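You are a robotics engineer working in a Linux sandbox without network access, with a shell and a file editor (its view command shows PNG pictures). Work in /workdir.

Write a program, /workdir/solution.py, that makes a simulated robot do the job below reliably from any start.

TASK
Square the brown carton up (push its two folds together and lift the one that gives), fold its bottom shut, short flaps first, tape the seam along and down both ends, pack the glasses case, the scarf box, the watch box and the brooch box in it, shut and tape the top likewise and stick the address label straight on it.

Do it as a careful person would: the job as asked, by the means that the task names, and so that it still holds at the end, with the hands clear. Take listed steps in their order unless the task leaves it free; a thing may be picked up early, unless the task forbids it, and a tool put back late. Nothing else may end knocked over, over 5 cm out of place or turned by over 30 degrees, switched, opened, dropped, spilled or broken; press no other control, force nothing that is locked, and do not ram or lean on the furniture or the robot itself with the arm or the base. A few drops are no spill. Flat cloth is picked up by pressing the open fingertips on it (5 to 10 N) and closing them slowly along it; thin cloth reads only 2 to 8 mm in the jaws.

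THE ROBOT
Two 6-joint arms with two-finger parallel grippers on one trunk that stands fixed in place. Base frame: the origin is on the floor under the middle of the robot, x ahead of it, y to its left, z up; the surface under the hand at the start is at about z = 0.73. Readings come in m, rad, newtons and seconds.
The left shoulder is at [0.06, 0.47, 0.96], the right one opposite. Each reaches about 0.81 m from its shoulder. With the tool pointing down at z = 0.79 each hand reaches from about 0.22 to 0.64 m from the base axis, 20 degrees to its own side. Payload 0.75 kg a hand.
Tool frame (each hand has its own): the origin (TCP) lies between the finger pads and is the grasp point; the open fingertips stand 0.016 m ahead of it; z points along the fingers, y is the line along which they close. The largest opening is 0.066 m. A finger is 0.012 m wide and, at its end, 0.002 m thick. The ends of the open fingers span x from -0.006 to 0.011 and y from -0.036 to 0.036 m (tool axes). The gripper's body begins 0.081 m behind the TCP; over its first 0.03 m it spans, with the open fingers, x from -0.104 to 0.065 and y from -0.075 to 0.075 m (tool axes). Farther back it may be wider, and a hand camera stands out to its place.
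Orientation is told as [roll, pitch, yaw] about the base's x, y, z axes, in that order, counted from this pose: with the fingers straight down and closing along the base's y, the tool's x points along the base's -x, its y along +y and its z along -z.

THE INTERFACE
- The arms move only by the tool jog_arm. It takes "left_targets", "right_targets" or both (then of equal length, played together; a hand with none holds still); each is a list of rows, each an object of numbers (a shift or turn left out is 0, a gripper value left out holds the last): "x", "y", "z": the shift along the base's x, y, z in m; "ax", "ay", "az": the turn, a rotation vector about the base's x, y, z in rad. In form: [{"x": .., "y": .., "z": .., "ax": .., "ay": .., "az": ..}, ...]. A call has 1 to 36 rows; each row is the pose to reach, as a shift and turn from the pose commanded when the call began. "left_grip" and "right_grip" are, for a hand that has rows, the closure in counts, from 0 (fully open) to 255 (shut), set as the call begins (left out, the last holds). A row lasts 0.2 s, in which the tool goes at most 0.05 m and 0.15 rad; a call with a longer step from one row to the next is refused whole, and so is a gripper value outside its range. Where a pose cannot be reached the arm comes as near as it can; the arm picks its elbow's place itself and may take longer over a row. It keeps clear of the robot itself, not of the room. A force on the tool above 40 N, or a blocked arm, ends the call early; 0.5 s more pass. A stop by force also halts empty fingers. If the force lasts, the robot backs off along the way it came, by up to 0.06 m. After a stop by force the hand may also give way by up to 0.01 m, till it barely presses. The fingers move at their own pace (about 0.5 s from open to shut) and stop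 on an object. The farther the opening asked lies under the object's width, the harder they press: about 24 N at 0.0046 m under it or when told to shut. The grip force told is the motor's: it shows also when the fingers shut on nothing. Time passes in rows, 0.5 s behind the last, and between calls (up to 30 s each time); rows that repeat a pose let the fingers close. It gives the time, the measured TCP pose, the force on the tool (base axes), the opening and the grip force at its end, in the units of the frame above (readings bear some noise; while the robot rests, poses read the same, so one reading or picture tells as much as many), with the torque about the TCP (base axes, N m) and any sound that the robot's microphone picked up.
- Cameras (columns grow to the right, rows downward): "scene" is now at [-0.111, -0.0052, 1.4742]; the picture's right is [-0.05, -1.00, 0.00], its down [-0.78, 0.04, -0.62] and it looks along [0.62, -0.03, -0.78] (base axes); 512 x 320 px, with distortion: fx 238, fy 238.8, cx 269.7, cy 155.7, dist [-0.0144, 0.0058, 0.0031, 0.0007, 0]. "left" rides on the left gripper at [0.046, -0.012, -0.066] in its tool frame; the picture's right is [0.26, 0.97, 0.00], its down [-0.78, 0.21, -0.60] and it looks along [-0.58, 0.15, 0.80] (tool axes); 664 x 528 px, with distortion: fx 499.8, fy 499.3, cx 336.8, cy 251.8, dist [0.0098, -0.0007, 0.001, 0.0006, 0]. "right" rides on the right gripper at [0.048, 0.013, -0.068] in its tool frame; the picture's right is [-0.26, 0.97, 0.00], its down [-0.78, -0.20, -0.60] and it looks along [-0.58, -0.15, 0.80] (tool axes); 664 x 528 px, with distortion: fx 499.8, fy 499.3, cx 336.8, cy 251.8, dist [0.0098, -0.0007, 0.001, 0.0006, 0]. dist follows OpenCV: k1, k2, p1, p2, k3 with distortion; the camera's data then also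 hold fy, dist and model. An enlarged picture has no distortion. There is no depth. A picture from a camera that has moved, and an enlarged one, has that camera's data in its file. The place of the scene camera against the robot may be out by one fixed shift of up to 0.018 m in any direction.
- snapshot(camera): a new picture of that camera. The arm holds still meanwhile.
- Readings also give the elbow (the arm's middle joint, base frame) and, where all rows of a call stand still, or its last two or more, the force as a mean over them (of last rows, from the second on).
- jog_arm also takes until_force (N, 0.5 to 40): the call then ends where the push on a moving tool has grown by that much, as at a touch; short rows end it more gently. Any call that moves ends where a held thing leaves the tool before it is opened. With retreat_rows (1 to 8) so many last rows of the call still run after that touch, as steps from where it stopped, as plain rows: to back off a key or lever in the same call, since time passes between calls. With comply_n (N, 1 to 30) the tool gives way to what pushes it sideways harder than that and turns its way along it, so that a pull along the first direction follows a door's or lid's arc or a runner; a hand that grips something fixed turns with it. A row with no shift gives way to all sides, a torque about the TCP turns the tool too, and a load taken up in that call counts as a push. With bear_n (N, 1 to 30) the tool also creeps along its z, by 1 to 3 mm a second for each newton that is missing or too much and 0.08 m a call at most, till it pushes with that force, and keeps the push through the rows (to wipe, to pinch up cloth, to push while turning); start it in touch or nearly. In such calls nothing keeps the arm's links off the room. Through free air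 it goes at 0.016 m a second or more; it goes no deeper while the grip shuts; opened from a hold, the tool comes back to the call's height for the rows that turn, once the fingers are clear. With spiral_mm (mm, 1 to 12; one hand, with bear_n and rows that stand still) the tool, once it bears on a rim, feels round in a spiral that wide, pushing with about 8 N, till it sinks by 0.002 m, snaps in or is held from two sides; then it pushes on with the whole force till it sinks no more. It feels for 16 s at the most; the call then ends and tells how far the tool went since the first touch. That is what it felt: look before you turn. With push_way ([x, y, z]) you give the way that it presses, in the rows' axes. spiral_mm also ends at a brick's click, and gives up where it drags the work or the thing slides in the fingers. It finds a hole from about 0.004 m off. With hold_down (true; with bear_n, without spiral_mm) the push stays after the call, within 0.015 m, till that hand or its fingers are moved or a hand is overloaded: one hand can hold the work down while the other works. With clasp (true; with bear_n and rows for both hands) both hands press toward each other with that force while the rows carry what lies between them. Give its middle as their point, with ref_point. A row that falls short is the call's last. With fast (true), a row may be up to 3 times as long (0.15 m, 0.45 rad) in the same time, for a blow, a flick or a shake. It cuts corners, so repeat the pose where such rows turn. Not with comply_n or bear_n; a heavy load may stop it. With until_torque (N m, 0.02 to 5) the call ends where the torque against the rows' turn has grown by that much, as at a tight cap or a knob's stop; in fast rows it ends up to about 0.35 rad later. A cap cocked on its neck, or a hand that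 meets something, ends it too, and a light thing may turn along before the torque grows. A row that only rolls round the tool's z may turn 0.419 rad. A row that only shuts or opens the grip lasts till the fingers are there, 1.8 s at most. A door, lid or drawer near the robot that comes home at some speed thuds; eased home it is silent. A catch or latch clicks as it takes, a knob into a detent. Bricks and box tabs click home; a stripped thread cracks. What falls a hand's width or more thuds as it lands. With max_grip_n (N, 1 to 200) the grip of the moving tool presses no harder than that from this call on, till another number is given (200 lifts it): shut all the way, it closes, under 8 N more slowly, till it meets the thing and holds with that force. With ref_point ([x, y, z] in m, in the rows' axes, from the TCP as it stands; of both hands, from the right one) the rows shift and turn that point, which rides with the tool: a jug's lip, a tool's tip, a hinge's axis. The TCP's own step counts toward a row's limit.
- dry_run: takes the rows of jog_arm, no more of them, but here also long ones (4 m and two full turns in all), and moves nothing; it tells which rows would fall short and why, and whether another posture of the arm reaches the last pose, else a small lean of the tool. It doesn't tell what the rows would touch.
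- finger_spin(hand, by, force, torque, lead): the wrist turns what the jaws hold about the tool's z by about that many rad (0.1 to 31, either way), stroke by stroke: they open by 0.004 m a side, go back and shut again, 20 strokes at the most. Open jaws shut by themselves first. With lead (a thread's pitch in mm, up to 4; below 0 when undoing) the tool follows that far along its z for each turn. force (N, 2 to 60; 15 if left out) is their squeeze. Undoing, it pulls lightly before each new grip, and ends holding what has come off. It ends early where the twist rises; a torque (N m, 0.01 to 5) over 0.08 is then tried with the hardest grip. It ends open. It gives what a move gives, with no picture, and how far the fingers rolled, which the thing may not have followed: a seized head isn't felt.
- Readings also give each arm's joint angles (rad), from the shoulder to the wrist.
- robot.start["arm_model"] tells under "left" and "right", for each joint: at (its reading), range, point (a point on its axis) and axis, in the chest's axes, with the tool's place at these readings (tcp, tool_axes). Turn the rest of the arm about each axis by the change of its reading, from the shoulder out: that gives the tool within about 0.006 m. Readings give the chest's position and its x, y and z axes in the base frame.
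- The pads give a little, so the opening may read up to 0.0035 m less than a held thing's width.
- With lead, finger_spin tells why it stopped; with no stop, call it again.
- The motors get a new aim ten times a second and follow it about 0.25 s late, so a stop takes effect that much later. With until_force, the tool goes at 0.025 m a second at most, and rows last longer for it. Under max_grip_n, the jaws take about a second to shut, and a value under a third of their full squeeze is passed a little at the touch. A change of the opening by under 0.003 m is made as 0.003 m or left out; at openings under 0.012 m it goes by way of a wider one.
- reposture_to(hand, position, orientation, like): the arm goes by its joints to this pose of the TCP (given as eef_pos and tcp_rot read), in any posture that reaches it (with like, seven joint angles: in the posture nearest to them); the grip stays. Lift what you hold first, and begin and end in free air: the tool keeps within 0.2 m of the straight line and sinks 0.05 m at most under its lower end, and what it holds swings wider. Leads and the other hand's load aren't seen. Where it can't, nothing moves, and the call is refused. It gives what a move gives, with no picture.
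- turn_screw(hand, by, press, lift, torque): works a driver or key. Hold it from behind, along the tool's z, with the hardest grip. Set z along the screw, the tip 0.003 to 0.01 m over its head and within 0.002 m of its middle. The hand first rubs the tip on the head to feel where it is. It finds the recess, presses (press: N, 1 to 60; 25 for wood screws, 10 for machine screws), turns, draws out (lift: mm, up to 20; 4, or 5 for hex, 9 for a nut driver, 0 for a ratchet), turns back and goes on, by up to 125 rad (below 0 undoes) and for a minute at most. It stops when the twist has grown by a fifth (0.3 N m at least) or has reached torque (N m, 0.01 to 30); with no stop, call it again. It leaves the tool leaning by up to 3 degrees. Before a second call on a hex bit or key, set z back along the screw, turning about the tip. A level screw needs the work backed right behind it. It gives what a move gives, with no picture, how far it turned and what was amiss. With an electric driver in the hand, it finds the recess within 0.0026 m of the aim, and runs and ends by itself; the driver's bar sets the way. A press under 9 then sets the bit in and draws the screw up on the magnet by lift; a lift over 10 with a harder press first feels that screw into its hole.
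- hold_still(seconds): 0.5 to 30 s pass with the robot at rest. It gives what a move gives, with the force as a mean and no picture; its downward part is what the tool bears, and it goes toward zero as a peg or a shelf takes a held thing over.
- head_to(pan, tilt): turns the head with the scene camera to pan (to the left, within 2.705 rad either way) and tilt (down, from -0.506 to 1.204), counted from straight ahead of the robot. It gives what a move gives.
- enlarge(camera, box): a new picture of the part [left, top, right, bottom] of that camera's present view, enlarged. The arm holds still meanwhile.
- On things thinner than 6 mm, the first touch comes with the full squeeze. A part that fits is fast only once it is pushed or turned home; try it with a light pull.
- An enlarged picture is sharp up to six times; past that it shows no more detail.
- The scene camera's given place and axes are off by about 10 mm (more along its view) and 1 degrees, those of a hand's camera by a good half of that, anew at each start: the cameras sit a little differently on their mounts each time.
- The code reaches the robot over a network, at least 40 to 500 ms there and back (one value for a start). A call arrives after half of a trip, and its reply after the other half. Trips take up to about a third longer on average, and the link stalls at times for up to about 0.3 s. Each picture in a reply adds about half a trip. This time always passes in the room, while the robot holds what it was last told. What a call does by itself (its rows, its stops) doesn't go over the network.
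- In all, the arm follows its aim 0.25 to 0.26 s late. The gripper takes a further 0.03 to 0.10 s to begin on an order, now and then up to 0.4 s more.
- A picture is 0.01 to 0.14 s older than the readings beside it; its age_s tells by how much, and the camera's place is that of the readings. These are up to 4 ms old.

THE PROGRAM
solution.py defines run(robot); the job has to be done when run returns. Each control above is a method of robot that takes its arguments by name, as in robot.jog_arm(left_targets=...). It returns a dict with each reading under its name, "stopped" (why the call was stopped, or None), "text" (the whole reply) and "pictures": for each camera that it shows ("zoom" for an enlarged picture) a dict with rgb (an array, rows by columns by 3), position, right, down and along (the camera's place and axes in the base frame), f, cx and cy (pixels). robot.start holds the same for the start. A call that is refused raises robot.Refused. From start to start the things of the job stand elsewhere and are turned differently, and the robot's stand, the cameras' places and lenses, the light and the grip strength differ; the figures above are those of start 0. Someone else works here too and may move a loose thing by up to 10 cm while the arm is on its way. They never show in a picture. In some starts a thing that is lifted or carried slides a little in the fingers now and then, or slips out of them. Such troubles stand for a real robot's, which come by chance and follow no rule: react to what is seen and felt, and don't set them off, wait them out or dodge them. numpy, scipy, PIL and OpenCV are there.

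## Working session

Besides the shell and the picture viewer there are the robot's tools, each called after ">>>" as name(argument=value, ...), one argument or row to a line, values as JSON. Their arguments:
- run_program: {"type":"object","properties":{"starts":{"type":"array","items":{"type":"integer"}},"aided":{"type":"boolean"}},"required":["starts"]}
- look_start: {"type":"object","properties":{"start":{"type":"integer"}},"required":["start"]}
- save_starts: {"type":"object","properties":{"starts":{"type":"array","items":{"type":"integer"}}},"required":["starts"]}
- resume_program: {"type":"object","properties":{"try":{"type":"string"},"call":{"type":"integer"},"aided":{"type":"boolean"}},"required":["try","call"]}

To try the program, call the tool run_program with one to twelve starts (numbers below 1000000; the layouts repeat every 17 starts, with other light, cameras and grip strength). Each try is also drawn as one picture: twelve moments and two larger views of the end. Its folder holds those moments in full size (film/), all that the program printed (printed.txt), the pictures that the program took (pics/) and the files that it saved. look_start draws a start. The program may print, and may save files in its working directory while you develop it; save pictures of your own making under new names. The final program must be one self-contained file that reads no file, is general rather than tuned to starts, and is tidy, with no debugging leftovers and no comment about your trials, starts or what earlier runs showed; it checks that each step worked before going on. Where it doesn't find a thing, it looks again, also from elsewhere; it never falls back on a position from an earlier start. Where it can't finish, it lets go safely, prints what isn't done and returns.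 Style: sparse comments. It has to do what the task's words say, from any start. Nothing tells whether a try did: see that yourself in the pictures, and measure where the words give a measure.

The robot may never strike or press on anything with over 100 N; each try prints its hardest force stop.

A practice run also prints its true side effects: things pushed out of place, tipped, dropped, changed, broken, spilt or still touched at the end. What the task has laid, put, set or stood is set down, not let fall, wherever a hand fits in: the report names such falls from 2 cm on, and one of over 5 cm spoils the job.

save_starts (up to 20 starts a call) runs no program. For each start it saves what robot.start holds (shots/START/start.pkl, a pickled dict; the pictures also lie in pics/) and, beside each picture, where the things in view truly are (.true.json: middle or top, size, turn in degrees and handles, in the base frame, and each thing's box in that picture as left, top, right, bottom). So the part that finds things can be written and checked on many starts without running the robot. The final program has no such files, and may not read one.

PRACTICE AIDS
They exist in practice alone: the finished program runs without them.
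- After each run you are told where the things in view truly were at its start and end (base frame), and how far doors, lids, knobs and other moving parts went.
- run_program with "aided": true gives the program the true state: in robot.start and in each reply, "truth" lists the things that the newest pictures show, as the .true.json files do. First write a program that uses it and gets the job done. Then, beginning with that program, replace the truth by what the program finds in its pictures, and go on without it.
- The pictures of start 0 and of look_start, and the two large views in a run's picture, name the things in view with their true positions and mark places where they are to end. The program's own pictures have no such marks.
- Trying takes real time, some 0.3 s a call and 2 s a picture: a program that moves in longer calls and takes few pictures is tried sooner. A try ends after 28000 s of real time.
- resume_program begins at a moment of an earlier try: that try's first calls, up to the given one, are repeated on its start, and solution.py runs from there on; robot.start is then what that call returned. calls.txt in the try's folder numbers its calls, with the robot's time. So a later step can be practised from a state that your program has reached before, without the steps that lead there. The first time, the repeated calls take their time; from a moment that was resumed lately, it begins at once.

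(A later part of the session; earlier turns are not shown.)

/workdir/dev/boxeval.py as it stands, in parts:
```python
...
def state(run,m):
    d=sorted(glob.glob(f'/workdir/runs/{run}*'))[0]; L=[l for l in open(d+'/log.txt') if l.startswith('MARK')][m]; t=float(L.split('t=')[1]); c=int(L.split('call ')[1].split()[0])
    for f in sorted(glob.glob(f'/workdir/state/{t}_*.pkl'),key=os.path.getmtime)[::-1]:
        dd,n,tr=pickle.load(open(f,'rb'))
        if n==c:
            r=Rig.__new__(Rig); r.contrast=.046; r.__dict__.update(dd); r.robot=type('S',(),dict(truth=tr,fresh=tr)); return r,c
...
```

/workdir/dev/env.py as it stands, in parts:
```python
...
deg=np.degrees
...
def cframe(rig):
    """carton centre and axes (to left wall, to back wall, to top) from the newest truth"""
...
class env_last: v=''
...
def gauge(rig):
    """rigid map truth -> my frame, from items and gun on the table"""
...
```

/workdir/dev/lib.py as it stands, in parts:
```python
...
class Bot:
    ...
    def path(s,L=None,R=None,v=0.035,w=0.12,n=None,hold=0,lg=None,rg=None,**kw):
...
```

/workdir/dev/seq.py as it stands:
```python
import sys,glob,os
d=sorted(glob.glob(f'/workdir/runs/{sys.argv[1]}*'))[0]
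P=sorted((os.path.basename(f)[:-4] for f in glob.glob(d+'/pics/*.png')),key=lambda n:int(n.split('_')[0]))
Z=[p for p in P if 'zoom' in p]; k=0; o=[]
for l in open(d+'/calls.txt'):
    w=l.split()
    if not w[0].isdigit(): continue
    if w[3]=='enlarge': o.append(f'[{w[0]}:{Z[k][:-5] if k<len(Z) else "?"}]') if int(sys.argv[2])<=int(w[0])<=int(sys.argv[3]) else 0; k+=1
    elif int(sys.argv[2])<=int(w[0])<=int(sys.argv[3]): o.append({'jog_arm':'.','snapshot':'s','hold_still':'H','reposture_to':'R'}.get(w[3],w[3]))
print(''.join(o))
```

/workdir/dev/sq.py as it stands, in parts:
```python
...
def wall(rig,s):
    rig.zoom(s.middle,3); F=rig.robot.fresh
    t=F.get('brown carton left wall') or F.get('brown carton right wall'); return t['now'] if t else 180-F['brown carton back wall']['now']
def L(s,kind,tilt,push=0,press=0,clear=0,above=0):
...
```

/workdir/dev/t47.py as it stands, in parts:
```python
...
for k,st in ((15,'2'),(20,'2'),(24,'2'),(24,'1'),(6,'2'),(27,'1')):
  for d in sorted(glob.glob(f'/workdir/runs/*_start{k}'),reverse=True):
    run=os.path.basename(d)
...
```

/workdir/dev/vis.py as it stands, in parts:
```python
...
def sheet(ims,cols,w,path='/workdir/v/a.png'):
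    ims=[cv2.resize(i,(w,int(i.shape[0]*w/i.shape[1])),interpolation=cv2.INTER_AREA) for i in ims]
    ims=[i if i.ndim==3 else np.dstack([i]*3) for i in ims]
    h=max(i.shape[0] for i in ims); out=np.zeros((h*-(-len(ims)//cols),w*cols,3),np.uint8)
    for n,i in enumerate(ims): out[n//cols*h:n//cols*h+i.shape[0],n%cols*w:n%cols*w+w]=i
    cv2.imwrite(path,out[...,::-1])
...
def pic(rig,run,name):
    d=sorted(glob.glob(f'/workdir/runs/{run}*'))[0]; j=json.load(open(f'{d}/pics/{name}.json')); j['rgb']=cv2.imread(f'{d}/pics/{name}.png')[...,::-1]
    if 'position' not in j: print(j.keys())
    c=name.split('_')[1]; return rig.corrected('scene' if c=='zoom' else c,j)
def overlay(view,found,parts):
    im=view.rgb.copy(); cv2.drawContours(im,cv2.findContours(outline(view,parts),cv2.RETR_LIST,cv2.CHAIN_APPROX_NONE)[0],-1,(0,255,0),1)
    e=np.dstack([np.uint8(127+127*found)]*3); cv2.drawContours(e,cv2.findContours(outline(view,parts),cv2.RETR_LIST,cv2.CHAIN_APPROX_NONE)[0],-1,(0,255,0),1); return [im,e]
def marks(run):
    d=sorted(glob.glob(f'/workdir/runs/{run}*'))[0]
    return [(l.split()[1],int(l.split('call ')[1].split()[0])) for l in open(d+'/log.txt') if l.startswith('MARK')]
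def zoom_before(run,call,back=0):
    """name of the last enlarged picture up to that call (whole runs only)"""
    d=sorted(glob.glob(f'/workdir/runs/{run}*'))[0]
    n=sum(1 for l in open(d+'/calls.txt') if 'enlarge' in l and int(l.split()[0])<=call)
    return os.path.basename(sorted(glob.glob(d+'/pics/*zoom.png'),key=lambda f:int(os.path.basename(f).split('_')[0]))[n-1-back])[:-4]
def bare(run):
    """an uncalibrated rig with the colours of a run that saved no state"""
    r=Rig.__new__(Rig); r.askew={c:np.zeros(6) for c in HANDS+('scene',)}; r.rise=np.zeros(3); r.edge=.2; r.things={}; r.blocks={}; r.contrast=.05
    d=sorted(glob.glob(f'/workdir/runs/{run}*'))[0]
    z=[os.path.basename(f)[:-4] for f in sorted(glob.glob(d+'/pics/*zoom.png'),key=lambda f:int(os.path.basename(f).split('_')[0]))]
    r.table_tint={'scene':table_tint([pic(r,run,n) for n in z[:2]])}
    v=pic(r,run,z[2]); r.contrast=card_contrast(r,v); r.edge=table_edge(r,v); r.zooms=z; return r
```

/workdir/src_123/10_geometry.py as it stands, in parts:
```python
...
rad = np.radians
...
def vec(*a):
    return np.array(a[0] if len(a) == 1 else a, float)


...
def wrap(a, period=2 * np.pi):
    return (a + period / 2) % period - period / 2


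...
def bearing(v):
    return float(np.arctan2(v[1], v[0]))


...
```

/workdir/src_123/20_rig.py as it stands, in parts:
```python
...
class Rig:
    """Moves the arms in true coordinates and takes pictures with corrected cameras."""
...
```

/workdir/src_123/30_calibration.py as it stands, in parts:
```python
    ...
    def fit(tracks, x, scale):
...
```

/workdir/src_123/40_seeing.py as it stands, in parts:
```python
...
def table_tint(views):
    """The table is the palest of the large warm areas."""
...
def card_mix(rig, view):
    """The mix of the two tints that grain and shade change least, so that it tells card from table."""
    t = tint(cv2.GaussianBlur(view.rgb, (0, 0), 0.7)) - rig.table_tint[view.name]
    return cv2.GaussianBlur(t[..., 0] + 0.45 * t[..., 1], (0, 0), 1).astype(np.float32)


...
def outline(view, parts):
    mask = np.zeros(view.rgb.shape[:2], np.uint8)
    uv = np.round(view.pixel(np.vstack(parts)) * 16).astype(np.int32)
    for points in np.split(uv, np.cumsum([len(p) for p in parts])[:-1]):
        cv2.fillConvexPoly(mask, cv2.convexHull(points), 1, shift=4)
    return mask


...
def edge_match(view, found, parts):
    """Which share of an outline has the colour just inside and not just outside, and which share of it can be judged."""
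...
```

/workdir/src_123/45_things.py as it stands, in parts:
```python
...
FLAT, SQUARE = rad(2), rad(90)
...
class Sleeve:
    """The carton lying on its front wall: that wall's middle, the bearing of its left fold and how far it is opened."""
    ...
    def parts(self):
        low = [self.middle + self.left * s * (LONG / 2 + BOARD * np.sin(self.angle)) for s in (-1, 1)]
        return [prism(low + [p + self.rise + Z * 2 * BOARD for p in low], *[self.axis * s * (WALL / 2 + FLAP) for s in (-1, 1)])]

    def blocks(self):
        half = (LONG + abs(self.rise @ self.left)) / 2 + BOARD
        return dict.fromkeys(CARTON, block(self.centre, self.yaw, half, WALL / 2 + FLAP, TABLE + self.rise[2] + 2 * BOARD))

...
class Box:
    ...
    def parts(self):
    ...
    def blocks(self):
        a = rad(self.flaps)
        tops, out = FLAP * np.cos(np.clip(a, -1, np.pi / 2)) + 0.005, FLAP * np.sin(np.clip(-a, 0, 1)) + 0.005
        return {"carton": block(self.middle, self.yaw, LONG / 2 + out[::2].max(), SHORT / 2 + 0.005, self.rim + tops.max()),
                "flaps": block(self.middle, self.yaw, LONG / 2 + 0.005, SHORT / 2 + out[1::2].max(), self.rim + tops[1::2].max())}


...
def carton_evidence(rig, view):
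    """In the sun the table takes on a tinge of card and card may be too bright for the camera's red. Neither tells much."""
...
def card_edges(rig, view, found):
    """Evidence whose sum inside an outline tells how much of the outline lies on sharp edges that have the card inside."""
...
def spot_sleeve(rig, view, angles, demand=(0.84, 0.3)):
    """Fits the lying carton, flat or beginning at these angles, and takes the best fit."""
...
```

```bash
cd /workdir; sed -n 260,420p src/45_things.py; cat dev/vis.py
```

```text
            middle = outline(view, [slab(item.middle, item.yaw, 0.02, 0.02, TABLE + size[2], TABLE + size[2])]) > 0
            solid = name != "glasses case" or (middle.any() and found[middle].mean() > 0.7)
            if solid and seen > 0.6 and misfit < 0.003 and alike - 20 * misfit > score:
                best, score = item.moved(item.middle, wrap(item.yaw, np.pi)), alike - 20 * misfit
        if score > 0.91:
            break
        score += 0.03
    return best


def spot_gun(rig, view, guess=None):
    """Fits the gun where it is guessed, or with its hub and handle on two red patches."""
    layers = [(view, evidence(rig, view, ["red", "tape"]), lambda x: Gun(x, x[2]).parts()),
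              (view, evidence(rig, view, ["red"]), lambda x: Gun(x, x[2]).parts(GUN_HUB, GUN_HANDLE))]
    reds = patches(view, layers[1][1], TABLE + 0.045, 0.001)[:4]
    starts = [(*(a + b)[:2] / 2, bearing(a - b) - 0.19) for a in reds for b in reds if 0.08 < norm(a - b) < 0.17]
    for start in ([(*guess.middle[:2], guess.yaw)] if guess else []) + starts:
        x = fit(layers, start, (0.006, 0.006, 0.06))
        if min(min(likeness(v, found, shape(x)) - vec(0.8, 0.3)) for v, found, shape in layers) > 0:
            return Gun(x, x[2])
    return None


def spot_flipped_gun(rig, view):
    """The grey plate hides most of the hub, so the search begins at the handle."""
    def worth(x):
        return sum((found * outline(view, shape(x))).sum() for _, found, shape in layers)

    red = cv2.morphologyEx(evidence(rig, view, ["red"], ["table", "carton", "tape"]), cv2.MORPH_CLOSE, np.ones((5, 5), np.uint8))
    layers = [(view, evidence(rig, view, ["red", "tape"], ["table"]), lambda x: Gun(x, x[2], True).parts()),
              (view, red, lambda x: Gun(x, x[2], True).parts(GUN_HUB * (1, 1, -1), GUN_HANDLE))]
    starts = [np.r_[(p + heading(a) * 0.07)[:2], a] for p in patches(view, red, TABLE + 0.03, 0.0012)[:4] for a in np.arange(32) * np.pi / 16]
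    for start in sorted(starts, key=worth)[:-4:-1]:
        x = fit(layers, start, (0.008, 0.008, 0.1))
        scores = [likeness(view, red, Gun(x, x[2], True).parts(part)) for part in (GUN_HANDLE, GUN_HUB * (1, 1, -1))]
        print("flipped", x, vec(scores).ravel())  #dev
        if (vec(scores) > ((0.85, 0.4), (0.6, 0.08))).all():
            return Gun(x, x[2], True)
    return None


def spot_clutter(rig, view, known):
    """Blocks round whatever else is on the table. What reaches the back in the picture is upright, and stands on its near edge."""
    rest = 1 - cv2.dilate(outline(view, known), np.ones((7, 7), np.uint8))
    bare = evidence(rig, view, ["table", "carton"]) > 0.2
    grid = plane(vec(rig.edge + 0.02, -0.56, TABLE + 0.008), X * 0.004, Y * 0.004, 145, 280)
    taken = (view.sample(grid, (rest * ~bare).astype(np.uint8)) > 0) & view.sees(grid)
    taken = cv2.morphologyEx(taken.astype(np.uint8), cv2.MORPH_OPEN, np.ones((3, 3), np.uint8))
    blocks = {}
    for k, contour in enumerate(cv2.findContours(taken, cv2.RETR_EXTERNAL, cv2.CHAIN_APPROX_NONE)[0]):
        rows = contour[:, 0, 1]
        tall = rows.max() == len(taken) - 1
        if tall:
            foot = contour[rows < rows.min() + 22]
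            contour = np.vstack([foot, foot + np.int32((0, 30))])
        (col, row), (width, depth), angle = cv2.minAreaRect(contour)
        if width * depth > 60:
            blocks[f"clutter {k}"] = block(grid[0, 0] + 0.004 * vec(row, col, 0), -rad(angle), depth * 0.002, width * 0.002,
                                           TABLE + (0.26 if tall else 0.028))
    return blocks


def keep(rig, thing):
    rig.blocks.update(thing.blocks())
    rig.things[thing.name] = thing
    return thing


def find_carton(rig, spot, point, times, free):
    """A carton that is out of square or half hidden fits less well, so each further look asks a little less."""
    demands = itertools.chain([(0.84, 0.3), (0.81, 0.3) if free else (0.74, 0.18), (0.78, 0.3)], itertools.repeat((0.74, 0.25)))
    return keep(rig, rig.search("carton", lambda view: spot(view, next(demands)), point, times, free))


def find_sleeve(rig, point, angles, free=()):
    return find_carton(rig, lambda view, demand: spot_sleeve(rig, view, angles, demand), point, 2.6, free)


def find_box(rig, guess, flaps=(), free=()):
    return find_carton(rig, lambda view, demand: spot_box(rig, view, guess, list(flaps), demand), guess.at(0, 0, -0.03), 2.4, free)


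def find_item(rig, name, point=vec(0.43, 0.13, TABLE), free=()):
    rough = rig.search(name, lambda view: spot_item(rig, view, name), point, 3, free)
    return keep(rig, spot_item(rig, rig.zoom(rough.middle + Z * rough.height, 6), name) or rough)


def find_gun(rig, point=vec(0.45, -0.55, TABLE), free=()):
    return keep(rig, rig.search("tape gun", lambda view: spot_gun(rig, view), point, 3.2, free))


def review_items(rig):
    """Brings the places of the items that still lie on the table up to date, as far as they are in view."""
    view = rig.zoom(vec(0.45, 0.1, TABLE), 2.8)
    for name in set(ITEMS) & set(rig.things):
        keep(rig, spot_item(rig, view, name) or rig.things[name])


def apart(a, b):
    """How far a thing's outline has moved."""
    return norm(a.middle - b.middle) + 0.08 * abs(wrap(a.yaw - b.yaw, np.pi))


def approach(thing, hover, find, within=0.006):
    """Brings the hands over a thing and looks again, until it is still where they are."""
    hover(thing)
    for _ in range(4):
        before, thing = thing, find(thing)
        hover(thing)
        if apart(before, thing) < within:
            return thing
    raise Failed("the thing does not stay where it is seen")


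def take_stock(rig):
    """Calibrates the arms and cameras, and finds everything on the table."""
    views, spots = [], None
    for shift in (0, 0.12):
        views += survey(rig, shift)
        spots = calibrate(rig, views)
        if spots is not None:
            break
    else:
        raise Failed("the cameras do not agree on what they see")
    rig.table_tint = {name: table_tint([v for v in views if v.name == name]) for name in rig.askew}
    view = rig.zoom(vec(0.45, -0.02, TABLE), 1.7)
    rig.contrast = card_contrast(rig, view)
    rig.edge = table_edge(rig, view)
    sleeve = find_sleeve(rig, vec(0.43, -0.22, TABLE), (FLAT, SQUARE), HANDS)
    things = [rig.search(name, lambda v: spot_item(rig, v, name), vec(0.45 if name in ITEMS else 0.68, 0.13, TABLE), 2.8, HANDS)
              for name in SIZES]
    logo = block(sleeve.middle - sleeve.left * SHORT, sleeve.yaw, 0.075, 0.03, TABLE + 0.0135)
    level(rig, views + [view], spots, [logo] + [t.block() for t in things])
    things = [keep(rig, t) for t in things] + [find_sleeve(rig, sleeve.centre, (FLAT, SQUARE), HANDS), find_gun(rig, free=HANDS)]
    feeder = rig.blocks["feeder"]
    known = [p for t in things for p in t.parts()] + things[-1].parts(GUN_STRIP) + [slab(feeder, feeder[2], 0.125, 0.125, TABLE, feeder[5])]
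    rig.blocks.update(spot_clutter(rig, view, known))
    rig.blocks["back"] = block((rig.edge + 1.68, 0), 0, 1, 3, 2)
    del rig.blocks["unseen"]
import sys; sys.path.insert(0,'/workdir/dev')
from env import *
import env
def data(k): return pickle.load(open(f'/workdir/data/{k}.pkl','rb'))
def sheet(ims,cols,w,path='/workdir/v/a.png'):
    ims=[cv2.resize(i,(w,int(i.shape[0]*w/i.shape[1])),interpolation=cv2.INTER_AREA) for i in ims]
    ims=[i if i.ndim==3 else np.dstack([i]*3) for i in ims]
    h=max(i.shape[0] for i in ims); out=np.zeros((h*-(-len(ims)//cols),w*cols,3),np.uint8)
    for n,i in enumerate(ims): out[n//cols*h:n//cols*h+i.shape[0],n%cols*w:n%cols*w+w]=i
    cv2.imwrite(path,out[...,::-1])
import json
def saved(run,mark=0):
    """rig as saved at the n-th mark of a run (following resumes is up to the caller)"""
    d=sorted(glob.glob(f'/workdir/runs/{run}*'))[0]; L=[l for l in open((glob.glob(d+'/**/log.txt',recursive=True)+[d+'/printed.txt'])[0]) if l.startswith('MARK')][mark]; t=float(L.split('t=')[1])
    k=int(d.split('start')[1])
    f=sorted(glob.glob(f'/workdir/state/{t}_*.pkl'),key=os.path.getmtime)[-1]
    r=Rig.__new__(Rig); r.contrast=0.046; r.__dict__.update(pickle.load(open(f,'rb'))[0]); return r
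def pic(rig,run,name):
    d=sorted(glob.glob(f'/workdir/runs/{run}*'))[0]; j=json.load(open(f'{d}/pics/{name}.json')); j['rgb']=cv2.imread(f'{d}/pics/{name}.png')[...,::-1]
    if 'position' not in j: print(j.keys())
    c=name.split('_')[1]; return rig.corrected('scene' if c=='zoom' else c,j)
def overlay(view,found,parts):
    im=view.rgb.copy(); cv2.drawContours(im,cv2.findContours(outline(view,parts),cv2.RETR_LIST,cv2.CHAIN_APPROX_NONE)[0],-1,(0,255,0),1)
    e=np.dstack([np.uint8(127+127*found)]*3); cv2.drawContours(e,cv2.findContours(outline(view,parts),cv2.RETR_LIST,cv2.CHAIN_APPROX_NONE)[0],-1,(0,255,0),1); return [im,e]
def marks(run):
    d=sorted(glob.glob(f'/workdir/runs/{run}*'))[0]
    return [(l.split()[1],int(l.split('call ')[1].split()[0])) for l in open(d+'/log.txt') if l.startswith('MARK')]
def zoom_before(run,call,back=0):
    """name of the last enlarged picture up to that call (whole runs only)"""
    d=sorted(glob.glob(f'/workdir/runs/{run}*'))[0]
    n=sum(1 for l in open(d+'/calls.txt') if 'enlarge' in l and int(l.split()[0])<=call)
    return os.path.basename(sorted(glob.glob(d+'/pics/*zoom.png'),key=lambda f:int(os.path.basename(f).split('_')[0]))[n-1-back])[:-4]
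def bare(run):
    """an uncalibrated rig with the colours of a run that saved no state"""
    r=Rig.__new__(Rig); r.askew={c:np.zeros(6) for c in HANDS+('scene',)}; r.rise=np.zeros(3); r.edge=.2; r.things={}; r.blocks={}; r.contrast=.05
    d=sorted(glob.glob(f'/workdir/runs/{run}*'))[0]
    z=[os.path.basename(f)[:-4] for f in sorted(glob.glob(d+'/pics/*zoom.png'),key=lambda f:int(os.path.basename(f).split('_')[0]))]
    r.table_tint={'scene':table_tint([pic(r,run,n) for n in z[:2]])}
    v=pic(r,run,z[2]); r.contrast=card_contrast(r,v); r.edge=table_edge(r,v); r.zooms=z; return r
```

```bash
cd /workdir; cat src/40_seeing.py; cat dev/boxeval.py
```

```text
# Seeing: a thing is a set of convex parts, and it is where their outline covers most of its colour

# log(red / green) and log(blue / green), counted from those of the table
TINTS = {"table": (0, 0), "carton": (0.1, -0.12), "tape": (0.31, -0.68), "red": (0.9, 0.1), "white": (-0.13, 0.21),
         "glasses case": (-0.86, 0.18), "scarf box": (0.02, -0.69), "watch box": (-0.36, 0.61), "brooch box": (0.19, 0.28)}


def tint(rgb):
    r, g, b = np.moveaxis(np.log(rgb.astype(np.float32) + 4), -1, 0)
    return np.stack([r - g, b - g, np.maximum(np.maximum(r, g), b)], -1)


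def table_tint(views):
    """The table is the palest of the large warm areas."""
    grid = plane(vec(0.3, -0.6, TABLE), X * 0.006, Y * 0.006, 65, 170)
    t = np.vstack([tint(v.sample(grid)[v.sees(grid)]) for v in views])
    t = t[(abs(t[:, 0] - 0.18) < 0.2) & (abs(t[:, 0] - t[:, 1] - 0.5) < 0.3) & (t[:, 2] > 4.3)]
    warmth = t[:, 0] - t[:, 1]
    mode = np.percentile(warmth, 25)
    for _ in range(6):
        near = abs(warmth - mode) < 0.07
        mode = np.median(warmth[near])
    return np.median(t[near], 0)


def card_mix(rig, view):
    """The mix of the two tints that grain and shade change least, so that it tells card from table."""
    t = tint(cv2.GaussianBlur(view.rgb, (0, 0), 0.7)) - rig.table_tint[view.name]
    return cv2.GaussianBlur(t[..., 0] + 0.45 * t[..., 1], (0, 0), 1).astype(np.float32)


def card_contrast(rig, view):
    """The mix of the flat carton, which is the only large thing of its colour."""
    mix = view.sample(plane(vec(0.3, -0.42, TABLE), X * 0.004, Y * 0.004, 70, 100), card_mix(rig, view))
    return np.clip(np.median(np.r_[0.05, mix[(mix > 0.03) & (mix < 0.1)]]), 0.04, 0.075)


def evidence(rig, view, colours, against=None):
    """For each pixel: 1 for these colours, -1 for those against them and 0 for the rest, the robot and the floor."""
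    if view.shares is None:
        t = tint(cv2.GaussianBlur(view.rgb, (0, 0), 0.7)) - rig.table_tint[view.name]
        d = np.linalg.norm(t[:, :, None, :2] - vec(list(TINTS.values())).astype(np.float32), axis=-1)
        shares = np.exp((d.min(-1, keepdims=True) - d) / 0.04)
        shares /= shares.sum(-1, keepdims=True)
        card = 0.5 + 0.5 * np.tanh((card_mix(rig, view) / rig.contrast - 0.54) / 0.2)
        shares[..., :2] = shares[..., :2].sum(-1, keepdims=True) * np.dstack([1 - card, card])
        grey = (d[..., list(TINTS).index("white")] < 0.25) & (t[..., 2] < -0.6)
        dark = cv2.dilate((grey | (t[..., 2] < -1.5)).astype(np.uint8), np.ones((3, 3), np.uint8))
        view.shares = dict(zip(TINTS, np.moveaxis(shares * (1 - dark[..., None]), -1, 0)))
        for pale in ("table", "white"):
            view.shares[pale] *= np.clip((t[..., 2] + 0.8) / 0.25, 0, 1)
    against = [c for c in TINTS if c not in colours] if against is None else against
    found = sum(view.shares[c] for c in colours) - sum(view.shares[c] for c in against)
    if "carton" in colours:
        x = np.linspace(rig.edge + 0.002, rig.edge - 0.15, 2)
        found[outline(view, [vec([(a, b, TABLE) for a in x for b in (-0.7, 0.4)])]) > 0] = 0
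    return found.astype(np.float32)


def outline(view, parts):
    mask = np.zeros(view.rgb.shape[:2], np.uint8)
    uv = np.round(view.pixel(np.vstack(parts)) * 16).astype(np.int32)
    for points in np.split(uv, np.cumsum([len(p) for p in parts])[:-1]):
        cv2.fillConvexPoly(mask, cv2.convexHull(points), 1, shift=4)
    return mask


def fit(layers, start, spread, rounds=18, stay=0.0):
    """Layers are (view, evidence, shape). Gives the shapes' parameters that cover most evidence."""
    def worth(x):
        parts = {shape: shape(x) for _, _, shape in layers}
        total = 0.0
        for view, found, shape in layers:
            total += cv2.sumElems(cv2.copyTo(found, outline(view, parts[shape])))[0] * view.weight
        return total - stay * (((x - start) / spread) ** 2).sum()

    start, spread, rng = vec(start), vec(spread), np.random.default_rng(0)
    mean, scatter = start, np.eye(len(start))
    weights = np.log(12.5 / np.arange(1, 13)) / np.log(12.5 / np.arange(1, 13)).sum()
    for _ in range(rounds):
        steps = rng.standard_normal((20 + len(start), len(start))) @ np.linalg.cholesky(scatter).T
        steps = np.vstack([steps, -steps])
        best = steps[np.argsort([-worth(mean + s * spread) for s in steps])[:12]]
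        mean, scatter = mean + weights @ best * spread, 0.35 * scatter + 0.65 * (best.T * weights) @ best
    return mean


def likeness(view, found, parts):
    """How well an outline and the evidence agree, from 0 to 1, and which share of the outline is in view."""
    inside = outline(view, parts)
    reach = 2 * int(np.sqrt(inside.sum()) * 0.08 + 2) + 1
    ring = cv2.dilate(inside, np.ones((reach, reach), np.uint8)) > inside
    hit, miss, spill = found[inside > 0].clip(0).sum(), -found[inside > 0].clip(None, 0).sum(), found[ring].clip(0).sum()
    return hit / (hit + miss + spill + 1), (hit + miss) / (inside.sum() + 1) * view.sees(np.vstack(parts), 0).mean()


def edge_match(view, found, parts):
    """Which share of an outline has the colour just inside and not just outside, and which share of it can be judged."""
    pixels = view.focal[0] / norm(np.vstack(parts).mean(0) - view.place)
    inside = outline(view, parts)
    depth = (cv2.distanceTransform(inside, cv2.DIST_L2, 3) - cv2.distanceTransform(1 - inside, cv2.DIST_L2, 3)) / pixels
    votes = (found * np.sign(depth))[(abs(depth) > 0.003) & (abs(depth) < 0.012)]
    return votes.clip(0).sum() / (abs(votes).sum() + 1), abs(votes).sum() / (len(votes) + 1) * view.sees(np.vstack(parts), 0).mean()


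def patches(view, found, height, least):
    """The middles, at this height, of the patches of a colour that are at least so many square metres large."""
    mask = cv2.morphologyEx((found > 0.3).astype(np.uint8), cv2.MORPH_OPEN, np.ones((3, 3), np.uint8))
    _, _, stats, middles = cv2.connectedComponentsWithStats(mask)
    out = []
    for area, uv in sorted(zip(stats[1:, 4], middles[1:].tolist()), reverse=True):
        ray = view.axes @ np.r_[(uv - view.middle) / view.focal, 1]
        depth = (height - view.place[2]) / ray[2]
        if depth > 0 and area * (depth / view.focal[0]) ** 2 > least:
            out.append(view.place + ray * depth)
    return out


def prism(corners, *offsets):
    return np.vstack([vec(corners) + o for o in offsets])


def slab(middle, yaw, length, width, low, high):
    corners = [middle[:2] + (heading(yaw) * a * length + heading(yaw + np.pi / 2) * b * width)[:2] / 2 for a in (-1, 1) for b in (-1, 1)]
    return prism(np.c_[corners, np.zeros(4)], Z * low, Z * high)


def table_edge(rig, view):
    """How near the table comes, as far as it is seen."""
    grid = plane(vec(0.15, -0.55, TABLE), X * 0.002, Y * 0.01, 130, 100)
    bright = tint(view.rgb)[..., 2] - rig.table_tint[view.name][2] > -0.45
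    bare = view.sample(grid, evidence(rig, view, ["table"]) * bright) > 0.3
    share = (bare & view.sees(grid)).sum(1) / np.maximum(view.sees(grid).sum(1), 1)
    return 0.15 + 0.002 * np.argmax(share > 0.3)
import sys; sys.path.insert(0,'/workdir/dev')
from vis import *
import io,contextlib
def state(run,m):
    d=sorted(glob.glob(f'/workdir/runs/{run}*'))[0]; L=[l for l in open(d+'/log.txt') if l.startswith('MARK')][m]; t=float(L.split('t=')[1]); c=int(L.split('call ')[1].split()[0])
    for f in sorted(glob.glob(f'/workdir/state/{t}_*.pkl'),key=os.path.getmtime)[::-1]:
        dd,n,tr=pickle.load(open(f,'rb'))
        if n==c:
            r=Rig.__new__(Rig); r.contrast=.046; r.__dict__.update(dd); r.robot=type('S',(),dict(truth=tr,fresh=tr)); return r,c
def one(run):
    out=[]; r0,_=state(run,0)
    with contextlib.redirect_stdout(io.StringIO()): G=gauge(r0)
    for m,(name,call) in enumerate(marks(run)):
        if name.split(':')[0] not in('2','3','4','gun','off','5','6','7','9','10','11'): continue
        r,c=state(run,m); g=r.things['carton']; v=pic(r,run,zoom_before(run,c))
        cc,R=cframe(r); cc=G[0]@cc+G[1]; yaw=bearing(G[0]@R[:,0])
        free=[k for k in range(4) if g.flaps[k]<85] if name[0] not in 'go' and name.split(':')[0] not in('5','11') else []
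        for k in (0,5,10):
            b=spot2(r,v,g,free,k)[0]; e=b.middle-cc; g0=g.near_yaw(0)
            out.append((run,name.split(':')[0],k,e@g0.along*1000,e@g0.across*1000,deg(wrap(b.yaw-yaw,np.pi))))
    return out
if __name__=='__main__':
    from multiprocessing import Pool
    runs=[os.path.basename(d) for d in sorted(glob.glob('/workdir/runs/113_*')+glob.glob('/workdir/runs/110_*')+glob.glob('/workdir/runs/117_*'))]
    pickle.dump(sum(Pool(2).map(one,runs),[]),open('/tmp/be.pkl','wb'))
```

```bash
cd /workdir; cat > dev/sl1.py <<'E'
import sys; sys.path.insert(0,'/workdir/dev')
from vis import *
from boxeval import state
run='124_start68'
r,_=state(run,0); print(r.contrast,r.table_tint['scene'],r.edge); print({k:np.round(v,3) for k,v in r.blocks.items() if 'clut' in k})
ims=[]
import subprocess
print(subprocess.run(['python','dev/seq.py',run,'60','140'],capture_output=True,text=True).stdout)
for call in (80,94,184):
    n=zoom_before(run,call); v=pic(r,run,n); f=carton_evidence(r,v)
    s=spot_sleeve(r,v,(SQUARE,rad(45)),(0.5,0.1)); print(n,s.middle,deg(s.yaw),deg(s.angle),env_last.v)
    ims+=overlay(v,f,s.parts())+[np.uint8(np.clip(128+card_mix(r,v)/r.contrast*80,0,255))]
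sheet(ims,3,530)
E
python dev/sl1.py
```

```text
0.041649513 [ 0.105 -0.134  5.136] 0.23199999999999998
{'clutter 0': array([ 0.786, -0.218, -1.571,  0.226,  0.102,  0.99 ]), 'clutter 1': array([ 0.724,  0.514, -1.571,  0.042,  0.096,  0.758]), 'clutter 5': array([ 0.484,  0.304, -1.571,  0.04 ,  0.08 ,  0.758]), 'clutter 6': array([ 0.486,  0.364, -1.571,  0.016,  0.106,  0.758]), 'clutter 7': array([ 0.478,  0.474, -1.571,  0.082,  0.11 ,  0.758]), 'clutter 8': array([ 0.31 ,  0.5  , -1.571,  0.032,  0.046,  0.758])}
.......[67:083].[69:086].[71:088].[73:091].[75:093]H.[78:097].[80:099][81:100].[83:103]...RR.....[94:116].[96:118].RR.....[105:128].[107:131][108:132].[110:134]...RR.....[121:146].[123:149][124:150].[126:152]...RR.....[137:164][138:165].[140:167]

099_zoom [ 0.349 -0.117  0.73 ] 96.88109342646932 73.09403592854571 [0.911 0.478]
116_zoom [ 0.349 -0.135  0.73 ] 97.27591644904862 77.90801707613483 [0.902 0.534]
216_zoom [ 0.37  -0.206  0.73 ] 110.59098284983773 72.08845639215248 [0.665 0.511]
```

View /workdir/v/a.png

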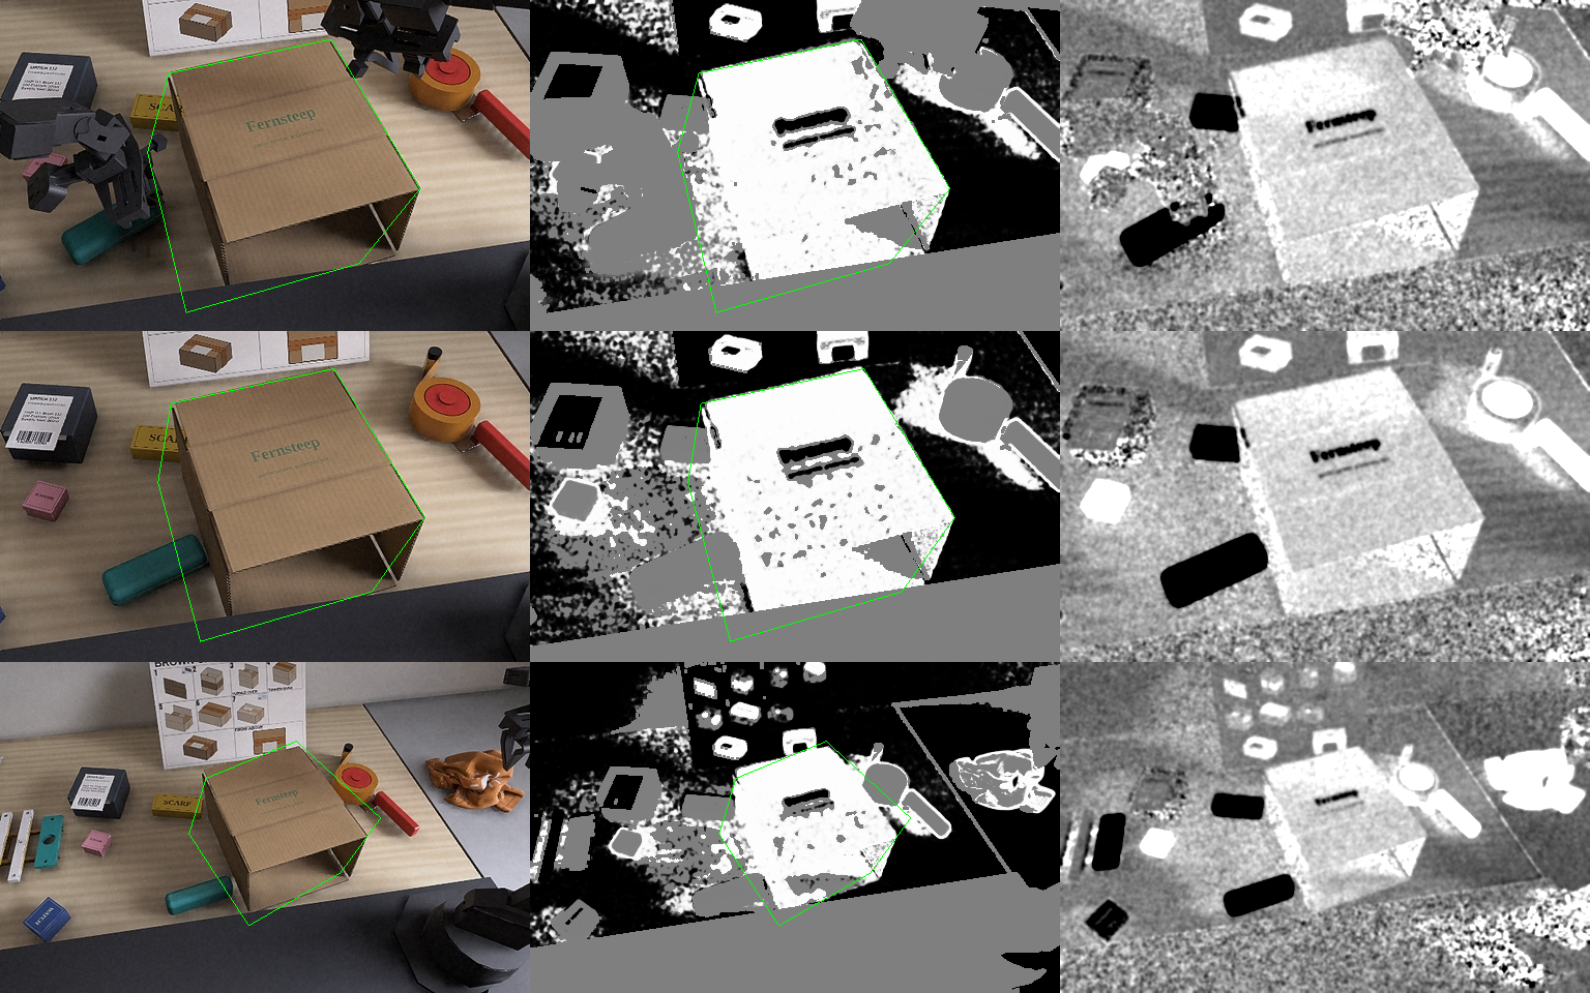

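```bash
cd /workdir; nproc; cat > dev/sl2.py <<'E'
import sys; sys.path.insert(0,'/workdir/dev')
from vis import *
from boxeval import state
import io,contextlib
out=[]
for d in sorted(glob.glob('/workdir/runs/*')):
    run=os.path.basename(d)
    if int(run[:3])<85 or not os.path.exists(d+'/log.txt'): continue
    try:
        M=marks(run)
        if len(M)<2 or not M[0][0].startswith('0:') or not M[1][0].startswith('1:'): continue
        r0,_=state(run,0)
        with contextlib.redirect_stdout(io.StringIO()): G=gauge(r0)
        r,c=state(run,1); n=zoom_before(run,c); T=r.robot.truth
        w=T['brown carton left wall']['now'] if 'brown carton left wall' in T else None
        cc,R=cframe(r); cc=G[0]@cc+G[1]; yaw=bearing(G[0]@R[:,0])
        b=bare(run); r.contrast=b.contrast; del r.robot
        s=r.things['carton']
        out.append(dict(run=run,n=n,rig=r,c=cc,yaw=yaw,w=w))
        print(run,n,'true',w,'fit',round(deg(s.angle)),((s.centre-cc)[:2]*1000).round(),round(deg(wrap(s.yaw-yaw,np.pi)),1))
    except Exception as e: print(run,'x',repr(e)[:60])
pickle.dump([{**o,'rig':o['rig'].__dict__} for o in out],open('/tmp/sl.pkl','wb'))
E
python dev/sl2.py | awk '{printf "%s | ", $0} NR%2==0{print ""}' | cut -c1-200
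```

```text
2
104_start0 x AttributeError("'Gun' object has no attribute 'flipped'") | 104_start1 x AttributeError("'Gun' object has no attribute 'flipped'") | 
104_start10 x AttributeError("'Gun' object has no attribute 'flipped'") | 104_start11 114_zoom true 93.0 fit 95 [  1. -17.] -2.3 | 
104_start3 x AttributeError("'Gun' object has no attribute 'flipped'") | 104_start4 x AttributeError("'Gun' object has no attribute 'flipped'") | 
104_start5 x AttributeError("'Gun' object has no attribute 'flipped'") | 104_start6 x AttributeError("'Gun' object has no attribute 'flipped'") | 
104_start7 x AttributeError("'Gun' object has no attribute 'flipped'") | 104_start8 x AttributeError("'Gun' object has no attribute 'flipped'") | 
104_start9 x AttributeError("'Gun' object has no attribute 'flipped'") | 105_start12 x AttributeError("'Gun' object has no attribute 'flipped'") | 
105_start13 x AttributeError("'Gun' object has no attribute 'flipped'") | 105_start14 094_zoom true 92.9 fit 94 [-4. -2.] -0.5 | 
105_start15 x AttributeError("'Gun' object has no attribute 'flipped'") | 105_start16 x AttributeError("'Gun' object has no attribute 'flipped'") | 
105_start18 086_zoom true 92.9 fit 94 [-7. -2.] -2.1 | 105_start19 x AttributeError("'Gun' object has no attribute 'flipped'") | 
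105_start20 107_zoom true 92.9 fit 93 [-2.  3.] 0.3 | 105_start21 x AttributeError("'Gun' object has no attribute 'flipped'") | 
105_start22 108_zoom true 93.0 fit 94 [-8.  7.] 1.7 | 105_start23 116_zoom true 93.0 fit 94 [12.  5.] 0.9 | 
110_start24 120_zoom true 92.9 fit 89 [-4. 11.] -0.4 | 110_start26 214_zoom true 92.9 fit 95 [-1.  3.] -0.2 | 
110_start27 101_zoom true 93.1 fit 93 [-3.  4.] -0.3 | 110_start28 112_zoom true 93.0 fit 95 [ -3. -11.] -1.3 | 
110_start29 105_zoom true 93.1 fit 105 [  0. -16.] -0.5 | 110_start30 134_zoom true 93.1 fit 95 [-1.  2.] -1.2 | 
110_start31 097_zoom true 93.0 fit 94 [-2. -4.] -1.5 | 110_start32 097_zoom true 93.0 fit 94 [-1.  2.] -0.1 | 
110_start33 097_zoom true 93.1 fit 93 [-2. -4.] -2.2 | 110_start34 099_zoom true 93.1 fit 94 [-3.  3.] -0.4 | 
110_start35 088_zoom true 93.1 fit 94 [ 0. -2.] -2.0 | 113_start36 164_zoom true 93.2 fit 95 [-1.  3.] -0.2 | 
113_start37 095_zoom true 93.0 fit 95 [-2. -1.] -0.2 | 113_start38 099_zoom true 93.1 fit 94 [-1. -3.] -1.3 | 
113_start39 097_zoom true 93.0 fit 94 [-5. -6.] -1.2 | 113_start40 095_zoom true 92.9 fit 94 [-1.  3.] 0.3 | 
113_start41 093_zoom true 93.0 fit 94 [-1.  2.] -0.2 | 113_start42 096_zoom true 92.9 fit 93 [-1.  4.] 0.2 | 
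113_start43 165_zoom true 92.9 fit 96 [-3.  6.] 0.1 | 113_start44 096_zoom true 93.0 fit 101 [  1. -11.] -1.6 | 
113_start45 097_zoom true 93.2 fit 95 [-2. -5.] -2.5 | 113_start46 119_zoom true 93.0 fit 94 [-2. -1.] -0.6 | 
113_start47 096_zoom true 93.0 fit 94 [-0.  2.] -1.1 | 117_start50 095_zoom true 92.9 fit 87 [5. 3.] 2.7 | 
117_start55 097_zoom true 93.1 fit 94 [-1.  2.] -0.2 | 117_start59 112_zoom true 92.8 fit 94 [1. 2.] -0.3 | 
119_start22 097_zoom true 93.0 fit 95 [ 2. -2.] -0.7 | 119_start23 133_zoom true 92.9 fit 96 [-2.  1.] -1.0 | 
119_start48 095_zoom true 92.9 fit 95 [-2. -2.] -0.7 | 119_start50 095_zoom true 93.0 fit 93 [2. 2.] -0.0 | 
119_start55 097_zoom true 93.1 fit 95 [-3.  0.] -0.7 | 119_start59 094_zoom true 92.9 fit 94 [1. 2.] -0.2 | 
```

```bash
cd /workdir; sed -i 's/^out=\[\]/Gun.flipped=False; out=[]/' dev/sl2.py; python dev/sl2.py > /tmp/sl2.txt; cat > dev/sl3.py <<'E'
import sys; sys.path.insert(0,'/workdir/dev')
from vis import *
from boxeval import state
def load():
    D=pickle.load(open('/tmp/sl.pkl','rb'))
    for o in D:
        r=Rig.__new__(Rig); r.__dict__.update(o['rig']); o['rig']=r
    r,_=state('124_start68',0); del r.robot
    for n in ('097_zoom','099_zoom','116_zoom','146_zoom','164_zoom','215_zoom','216_zoom'): D.append(dict(run='124_start68',n=n,rig=r,c=None,yaw=None,w=93.))
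    return D
def refine(rig,view,found,s,area,k):
    def build(x):
        t=Sleeve(x,x[2],x[3]); return Sleeve(t.middle-t.rise,x[2],x[3])
    layer=area*found+k*card_edges(rig,view,found); top=s.middle+s.rise; out=[]
    for a in (s.angle,SQUARE):
        x=(top[0],top[1],s.yaw,a)
        for reach in (0.012,0.005): x=fit([(view,layer,lambda x:build(x).parts())],x,(reach,reach,reach*8,reach*10),18)
        out.append(build(x))
    return max(out,key=lambda t:(layer*outline(view,t.parts())).sum())
def one(o):
    r=o['rig']; v=pic(r,o['run'],o['n']); f=carton_evidence(r,v); s=spot_sleeve(r,v,(SQUARE,),(0.4,0.1)); R=[]
    for t in (s,refine(r,v,f,s,1,8),refine(r,v,f,s,.25,8),refine(r,v,f,s,.08,8)):
        c,y=(t.centre*0,np.pi/2) if o['c'] is None else (o['c'],o['yaw'])
        R.append([*((t.centre-c)[:2]*1000),deg(wrap(t.yaw-y,np.pi)),deg(t.angle)-o['w'],edge_match(v,f,t.parts())[0]*100])
    return R
if __name__=='__main__':
    from multiprocessing import Pool
    D=load(); R=vec(Pool(2).map(one,D)); np.set_printoptions(precision=1)
    print('rms',np.sqrt((R[:-7]**2).mean(0))); print('max',abs(R[:-7]).max(0))
    for o,r in zip(D,R):
        if o['c'] is None or abs(r[:,3]).max()>5: print(o['run'],o['n'][:3],*[x.round().astype(int) for x in r])
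E
time python dev/sl3.py
```

```text
rms [[ 3.8  5.3  1.2  3.  96.4]
 [ 4.8  6.4  1.   4.2 96.1]
 [ 6.4  9.1  1.   6.1 94.7]
 [ 6.9 11.5  1.   7.9 93.7]]
max [[15.1 19.   2.5 13.6 99.8]
 [15.2 20.4  2.3 14.3 99.8]
 [14.3 25.3  2.2 19.1 99.8]
 [14.5 26.4  2.3 19.2 99.7]]
104_start10 098 [ 3 -2 -1  2 98] [ 3 -1  0  1 99] [ 3 -1  0  2 98] [  1 -25   0  18  86]
104_start8 227 [-2 -2 -1  4 97] [  3 -14   0  11  94] [  4 -15   0  11  93] [  4 -16   0  12  93]
105_start14 094 [ -5  -2  -1   1 100] [ -3  -2  -1   1 100] [  4 -10  -1   5  90] [  5 -14  -1   8  87]
105_start19 095 [-3  5  0 -1 97] [-2  4  0  0 97] [-2  4  0  0 98] [  4 -12   0  10  92]
110_start27 101 [ 2 -1 -2  2 90] [-1  1  0  1 91] [  7 -24  -1  17  87] [  7 -25   0  17  86]
110_start29 105 [ -1 -19  -1  14  95] [  4 -20   0  14  95] [  6 -16  -1  11  94] [  6 -15  -1  11  94]
110_start32 097 [-1  3  0  1 99] [ 1  2  0  1 99] [  3 -12  -1  10  93] [  7 -19   0  14  91]
113_start36 164 [  4 -13  -1  12  96] [  4 -13  -1  12  96] [ 14 -24  -1  19  95] [ 14 -24  -1  19  95]
113_start39 097 [-5 -6 -1  1 99] [-3 -7 -1  1 99] [  0 -19  -2   9  95] [  1 -21  -2  10  94]
113_start40 095 [-1 -1 -1  3 97] [ 1 -6 -1  7 96] [ 2 -9 -1  9 94] [ 14 -26  -1  19  90]
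113_start44 096 [ 0 -9 -2  7 91] [  3 -19  -1  13  89] [  9 -25  -1  17  88] [ 10 -25  -1  17  88]
117_start55 097 [ -2   1  -1   1 100] [  0   1   0   1 100] [12 -1  0  2 88] [ 12 -15   0  11  85]
119_start22 097 [ 2 -2 -1  2 99] [ 5 -1  0  2 99] [ 6 -4  0  4 99] [ 6 -6  0  5 97]
119_start23 133 [-2  1 -1  3 98] [  4 -13  -1  12  94] [  9 -22  -1  17  92] [  9 -23  -1  17  92]
119_start48 095 [-1  0  0  1 98] [ 1  0  0  0 98] [  7 -14   0  10  90] [  7 -16   0  10  89]
119_start50 095 [ 1  2  0  0 98] [13 -6  0  5 96] [14 -7 -1  6 96] [ 12 -26  -1  19  92]
124_start68 097 [ 351 -145    7  -16   91] [ 350 -148    7  -13   91] [ 352 -168    8    2   92] [ 352 -169    8    2   92]
124_start68 099 [ 352 -142    7  -20   91] [ 352 -142    7  -20   91] [ 352 -168    8    2   91] [ 352 -169    8    2   91]
124_start68 116 [ 351 -152    7  -15   90] [ 352 -172    8    0   94] [ 353 -172    8    0   94] [ 352 -172    8    0   94]
124_start68 146 [ 361 -167    6  -22   84] [ 359 -188    8   -2   92] [ 359 -188    8   -2   92] [ 359 -189    8   -2   92]
124_start68 164 [ 365 -181    7  -21   82] [ 363 -185    8  -16   84] [ 365 -202    8   -1   90] [ 365 -202    8   -1   90]
124_start68 215 [ 381 -227   21  -26   65] [ 382 -233   16  -22   66] [ 379 -233    9    2   85] [ 384 -259   12  -13   71]
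124_start68 216 [ 379 -230   21  -21   67] [ 381 -234   18  -20   66] [ 380 -234    9    2   87] [ 380 -234    9    2   87]
real	0m52.115s
user	1m38.298s
sys	0m0.366s
```

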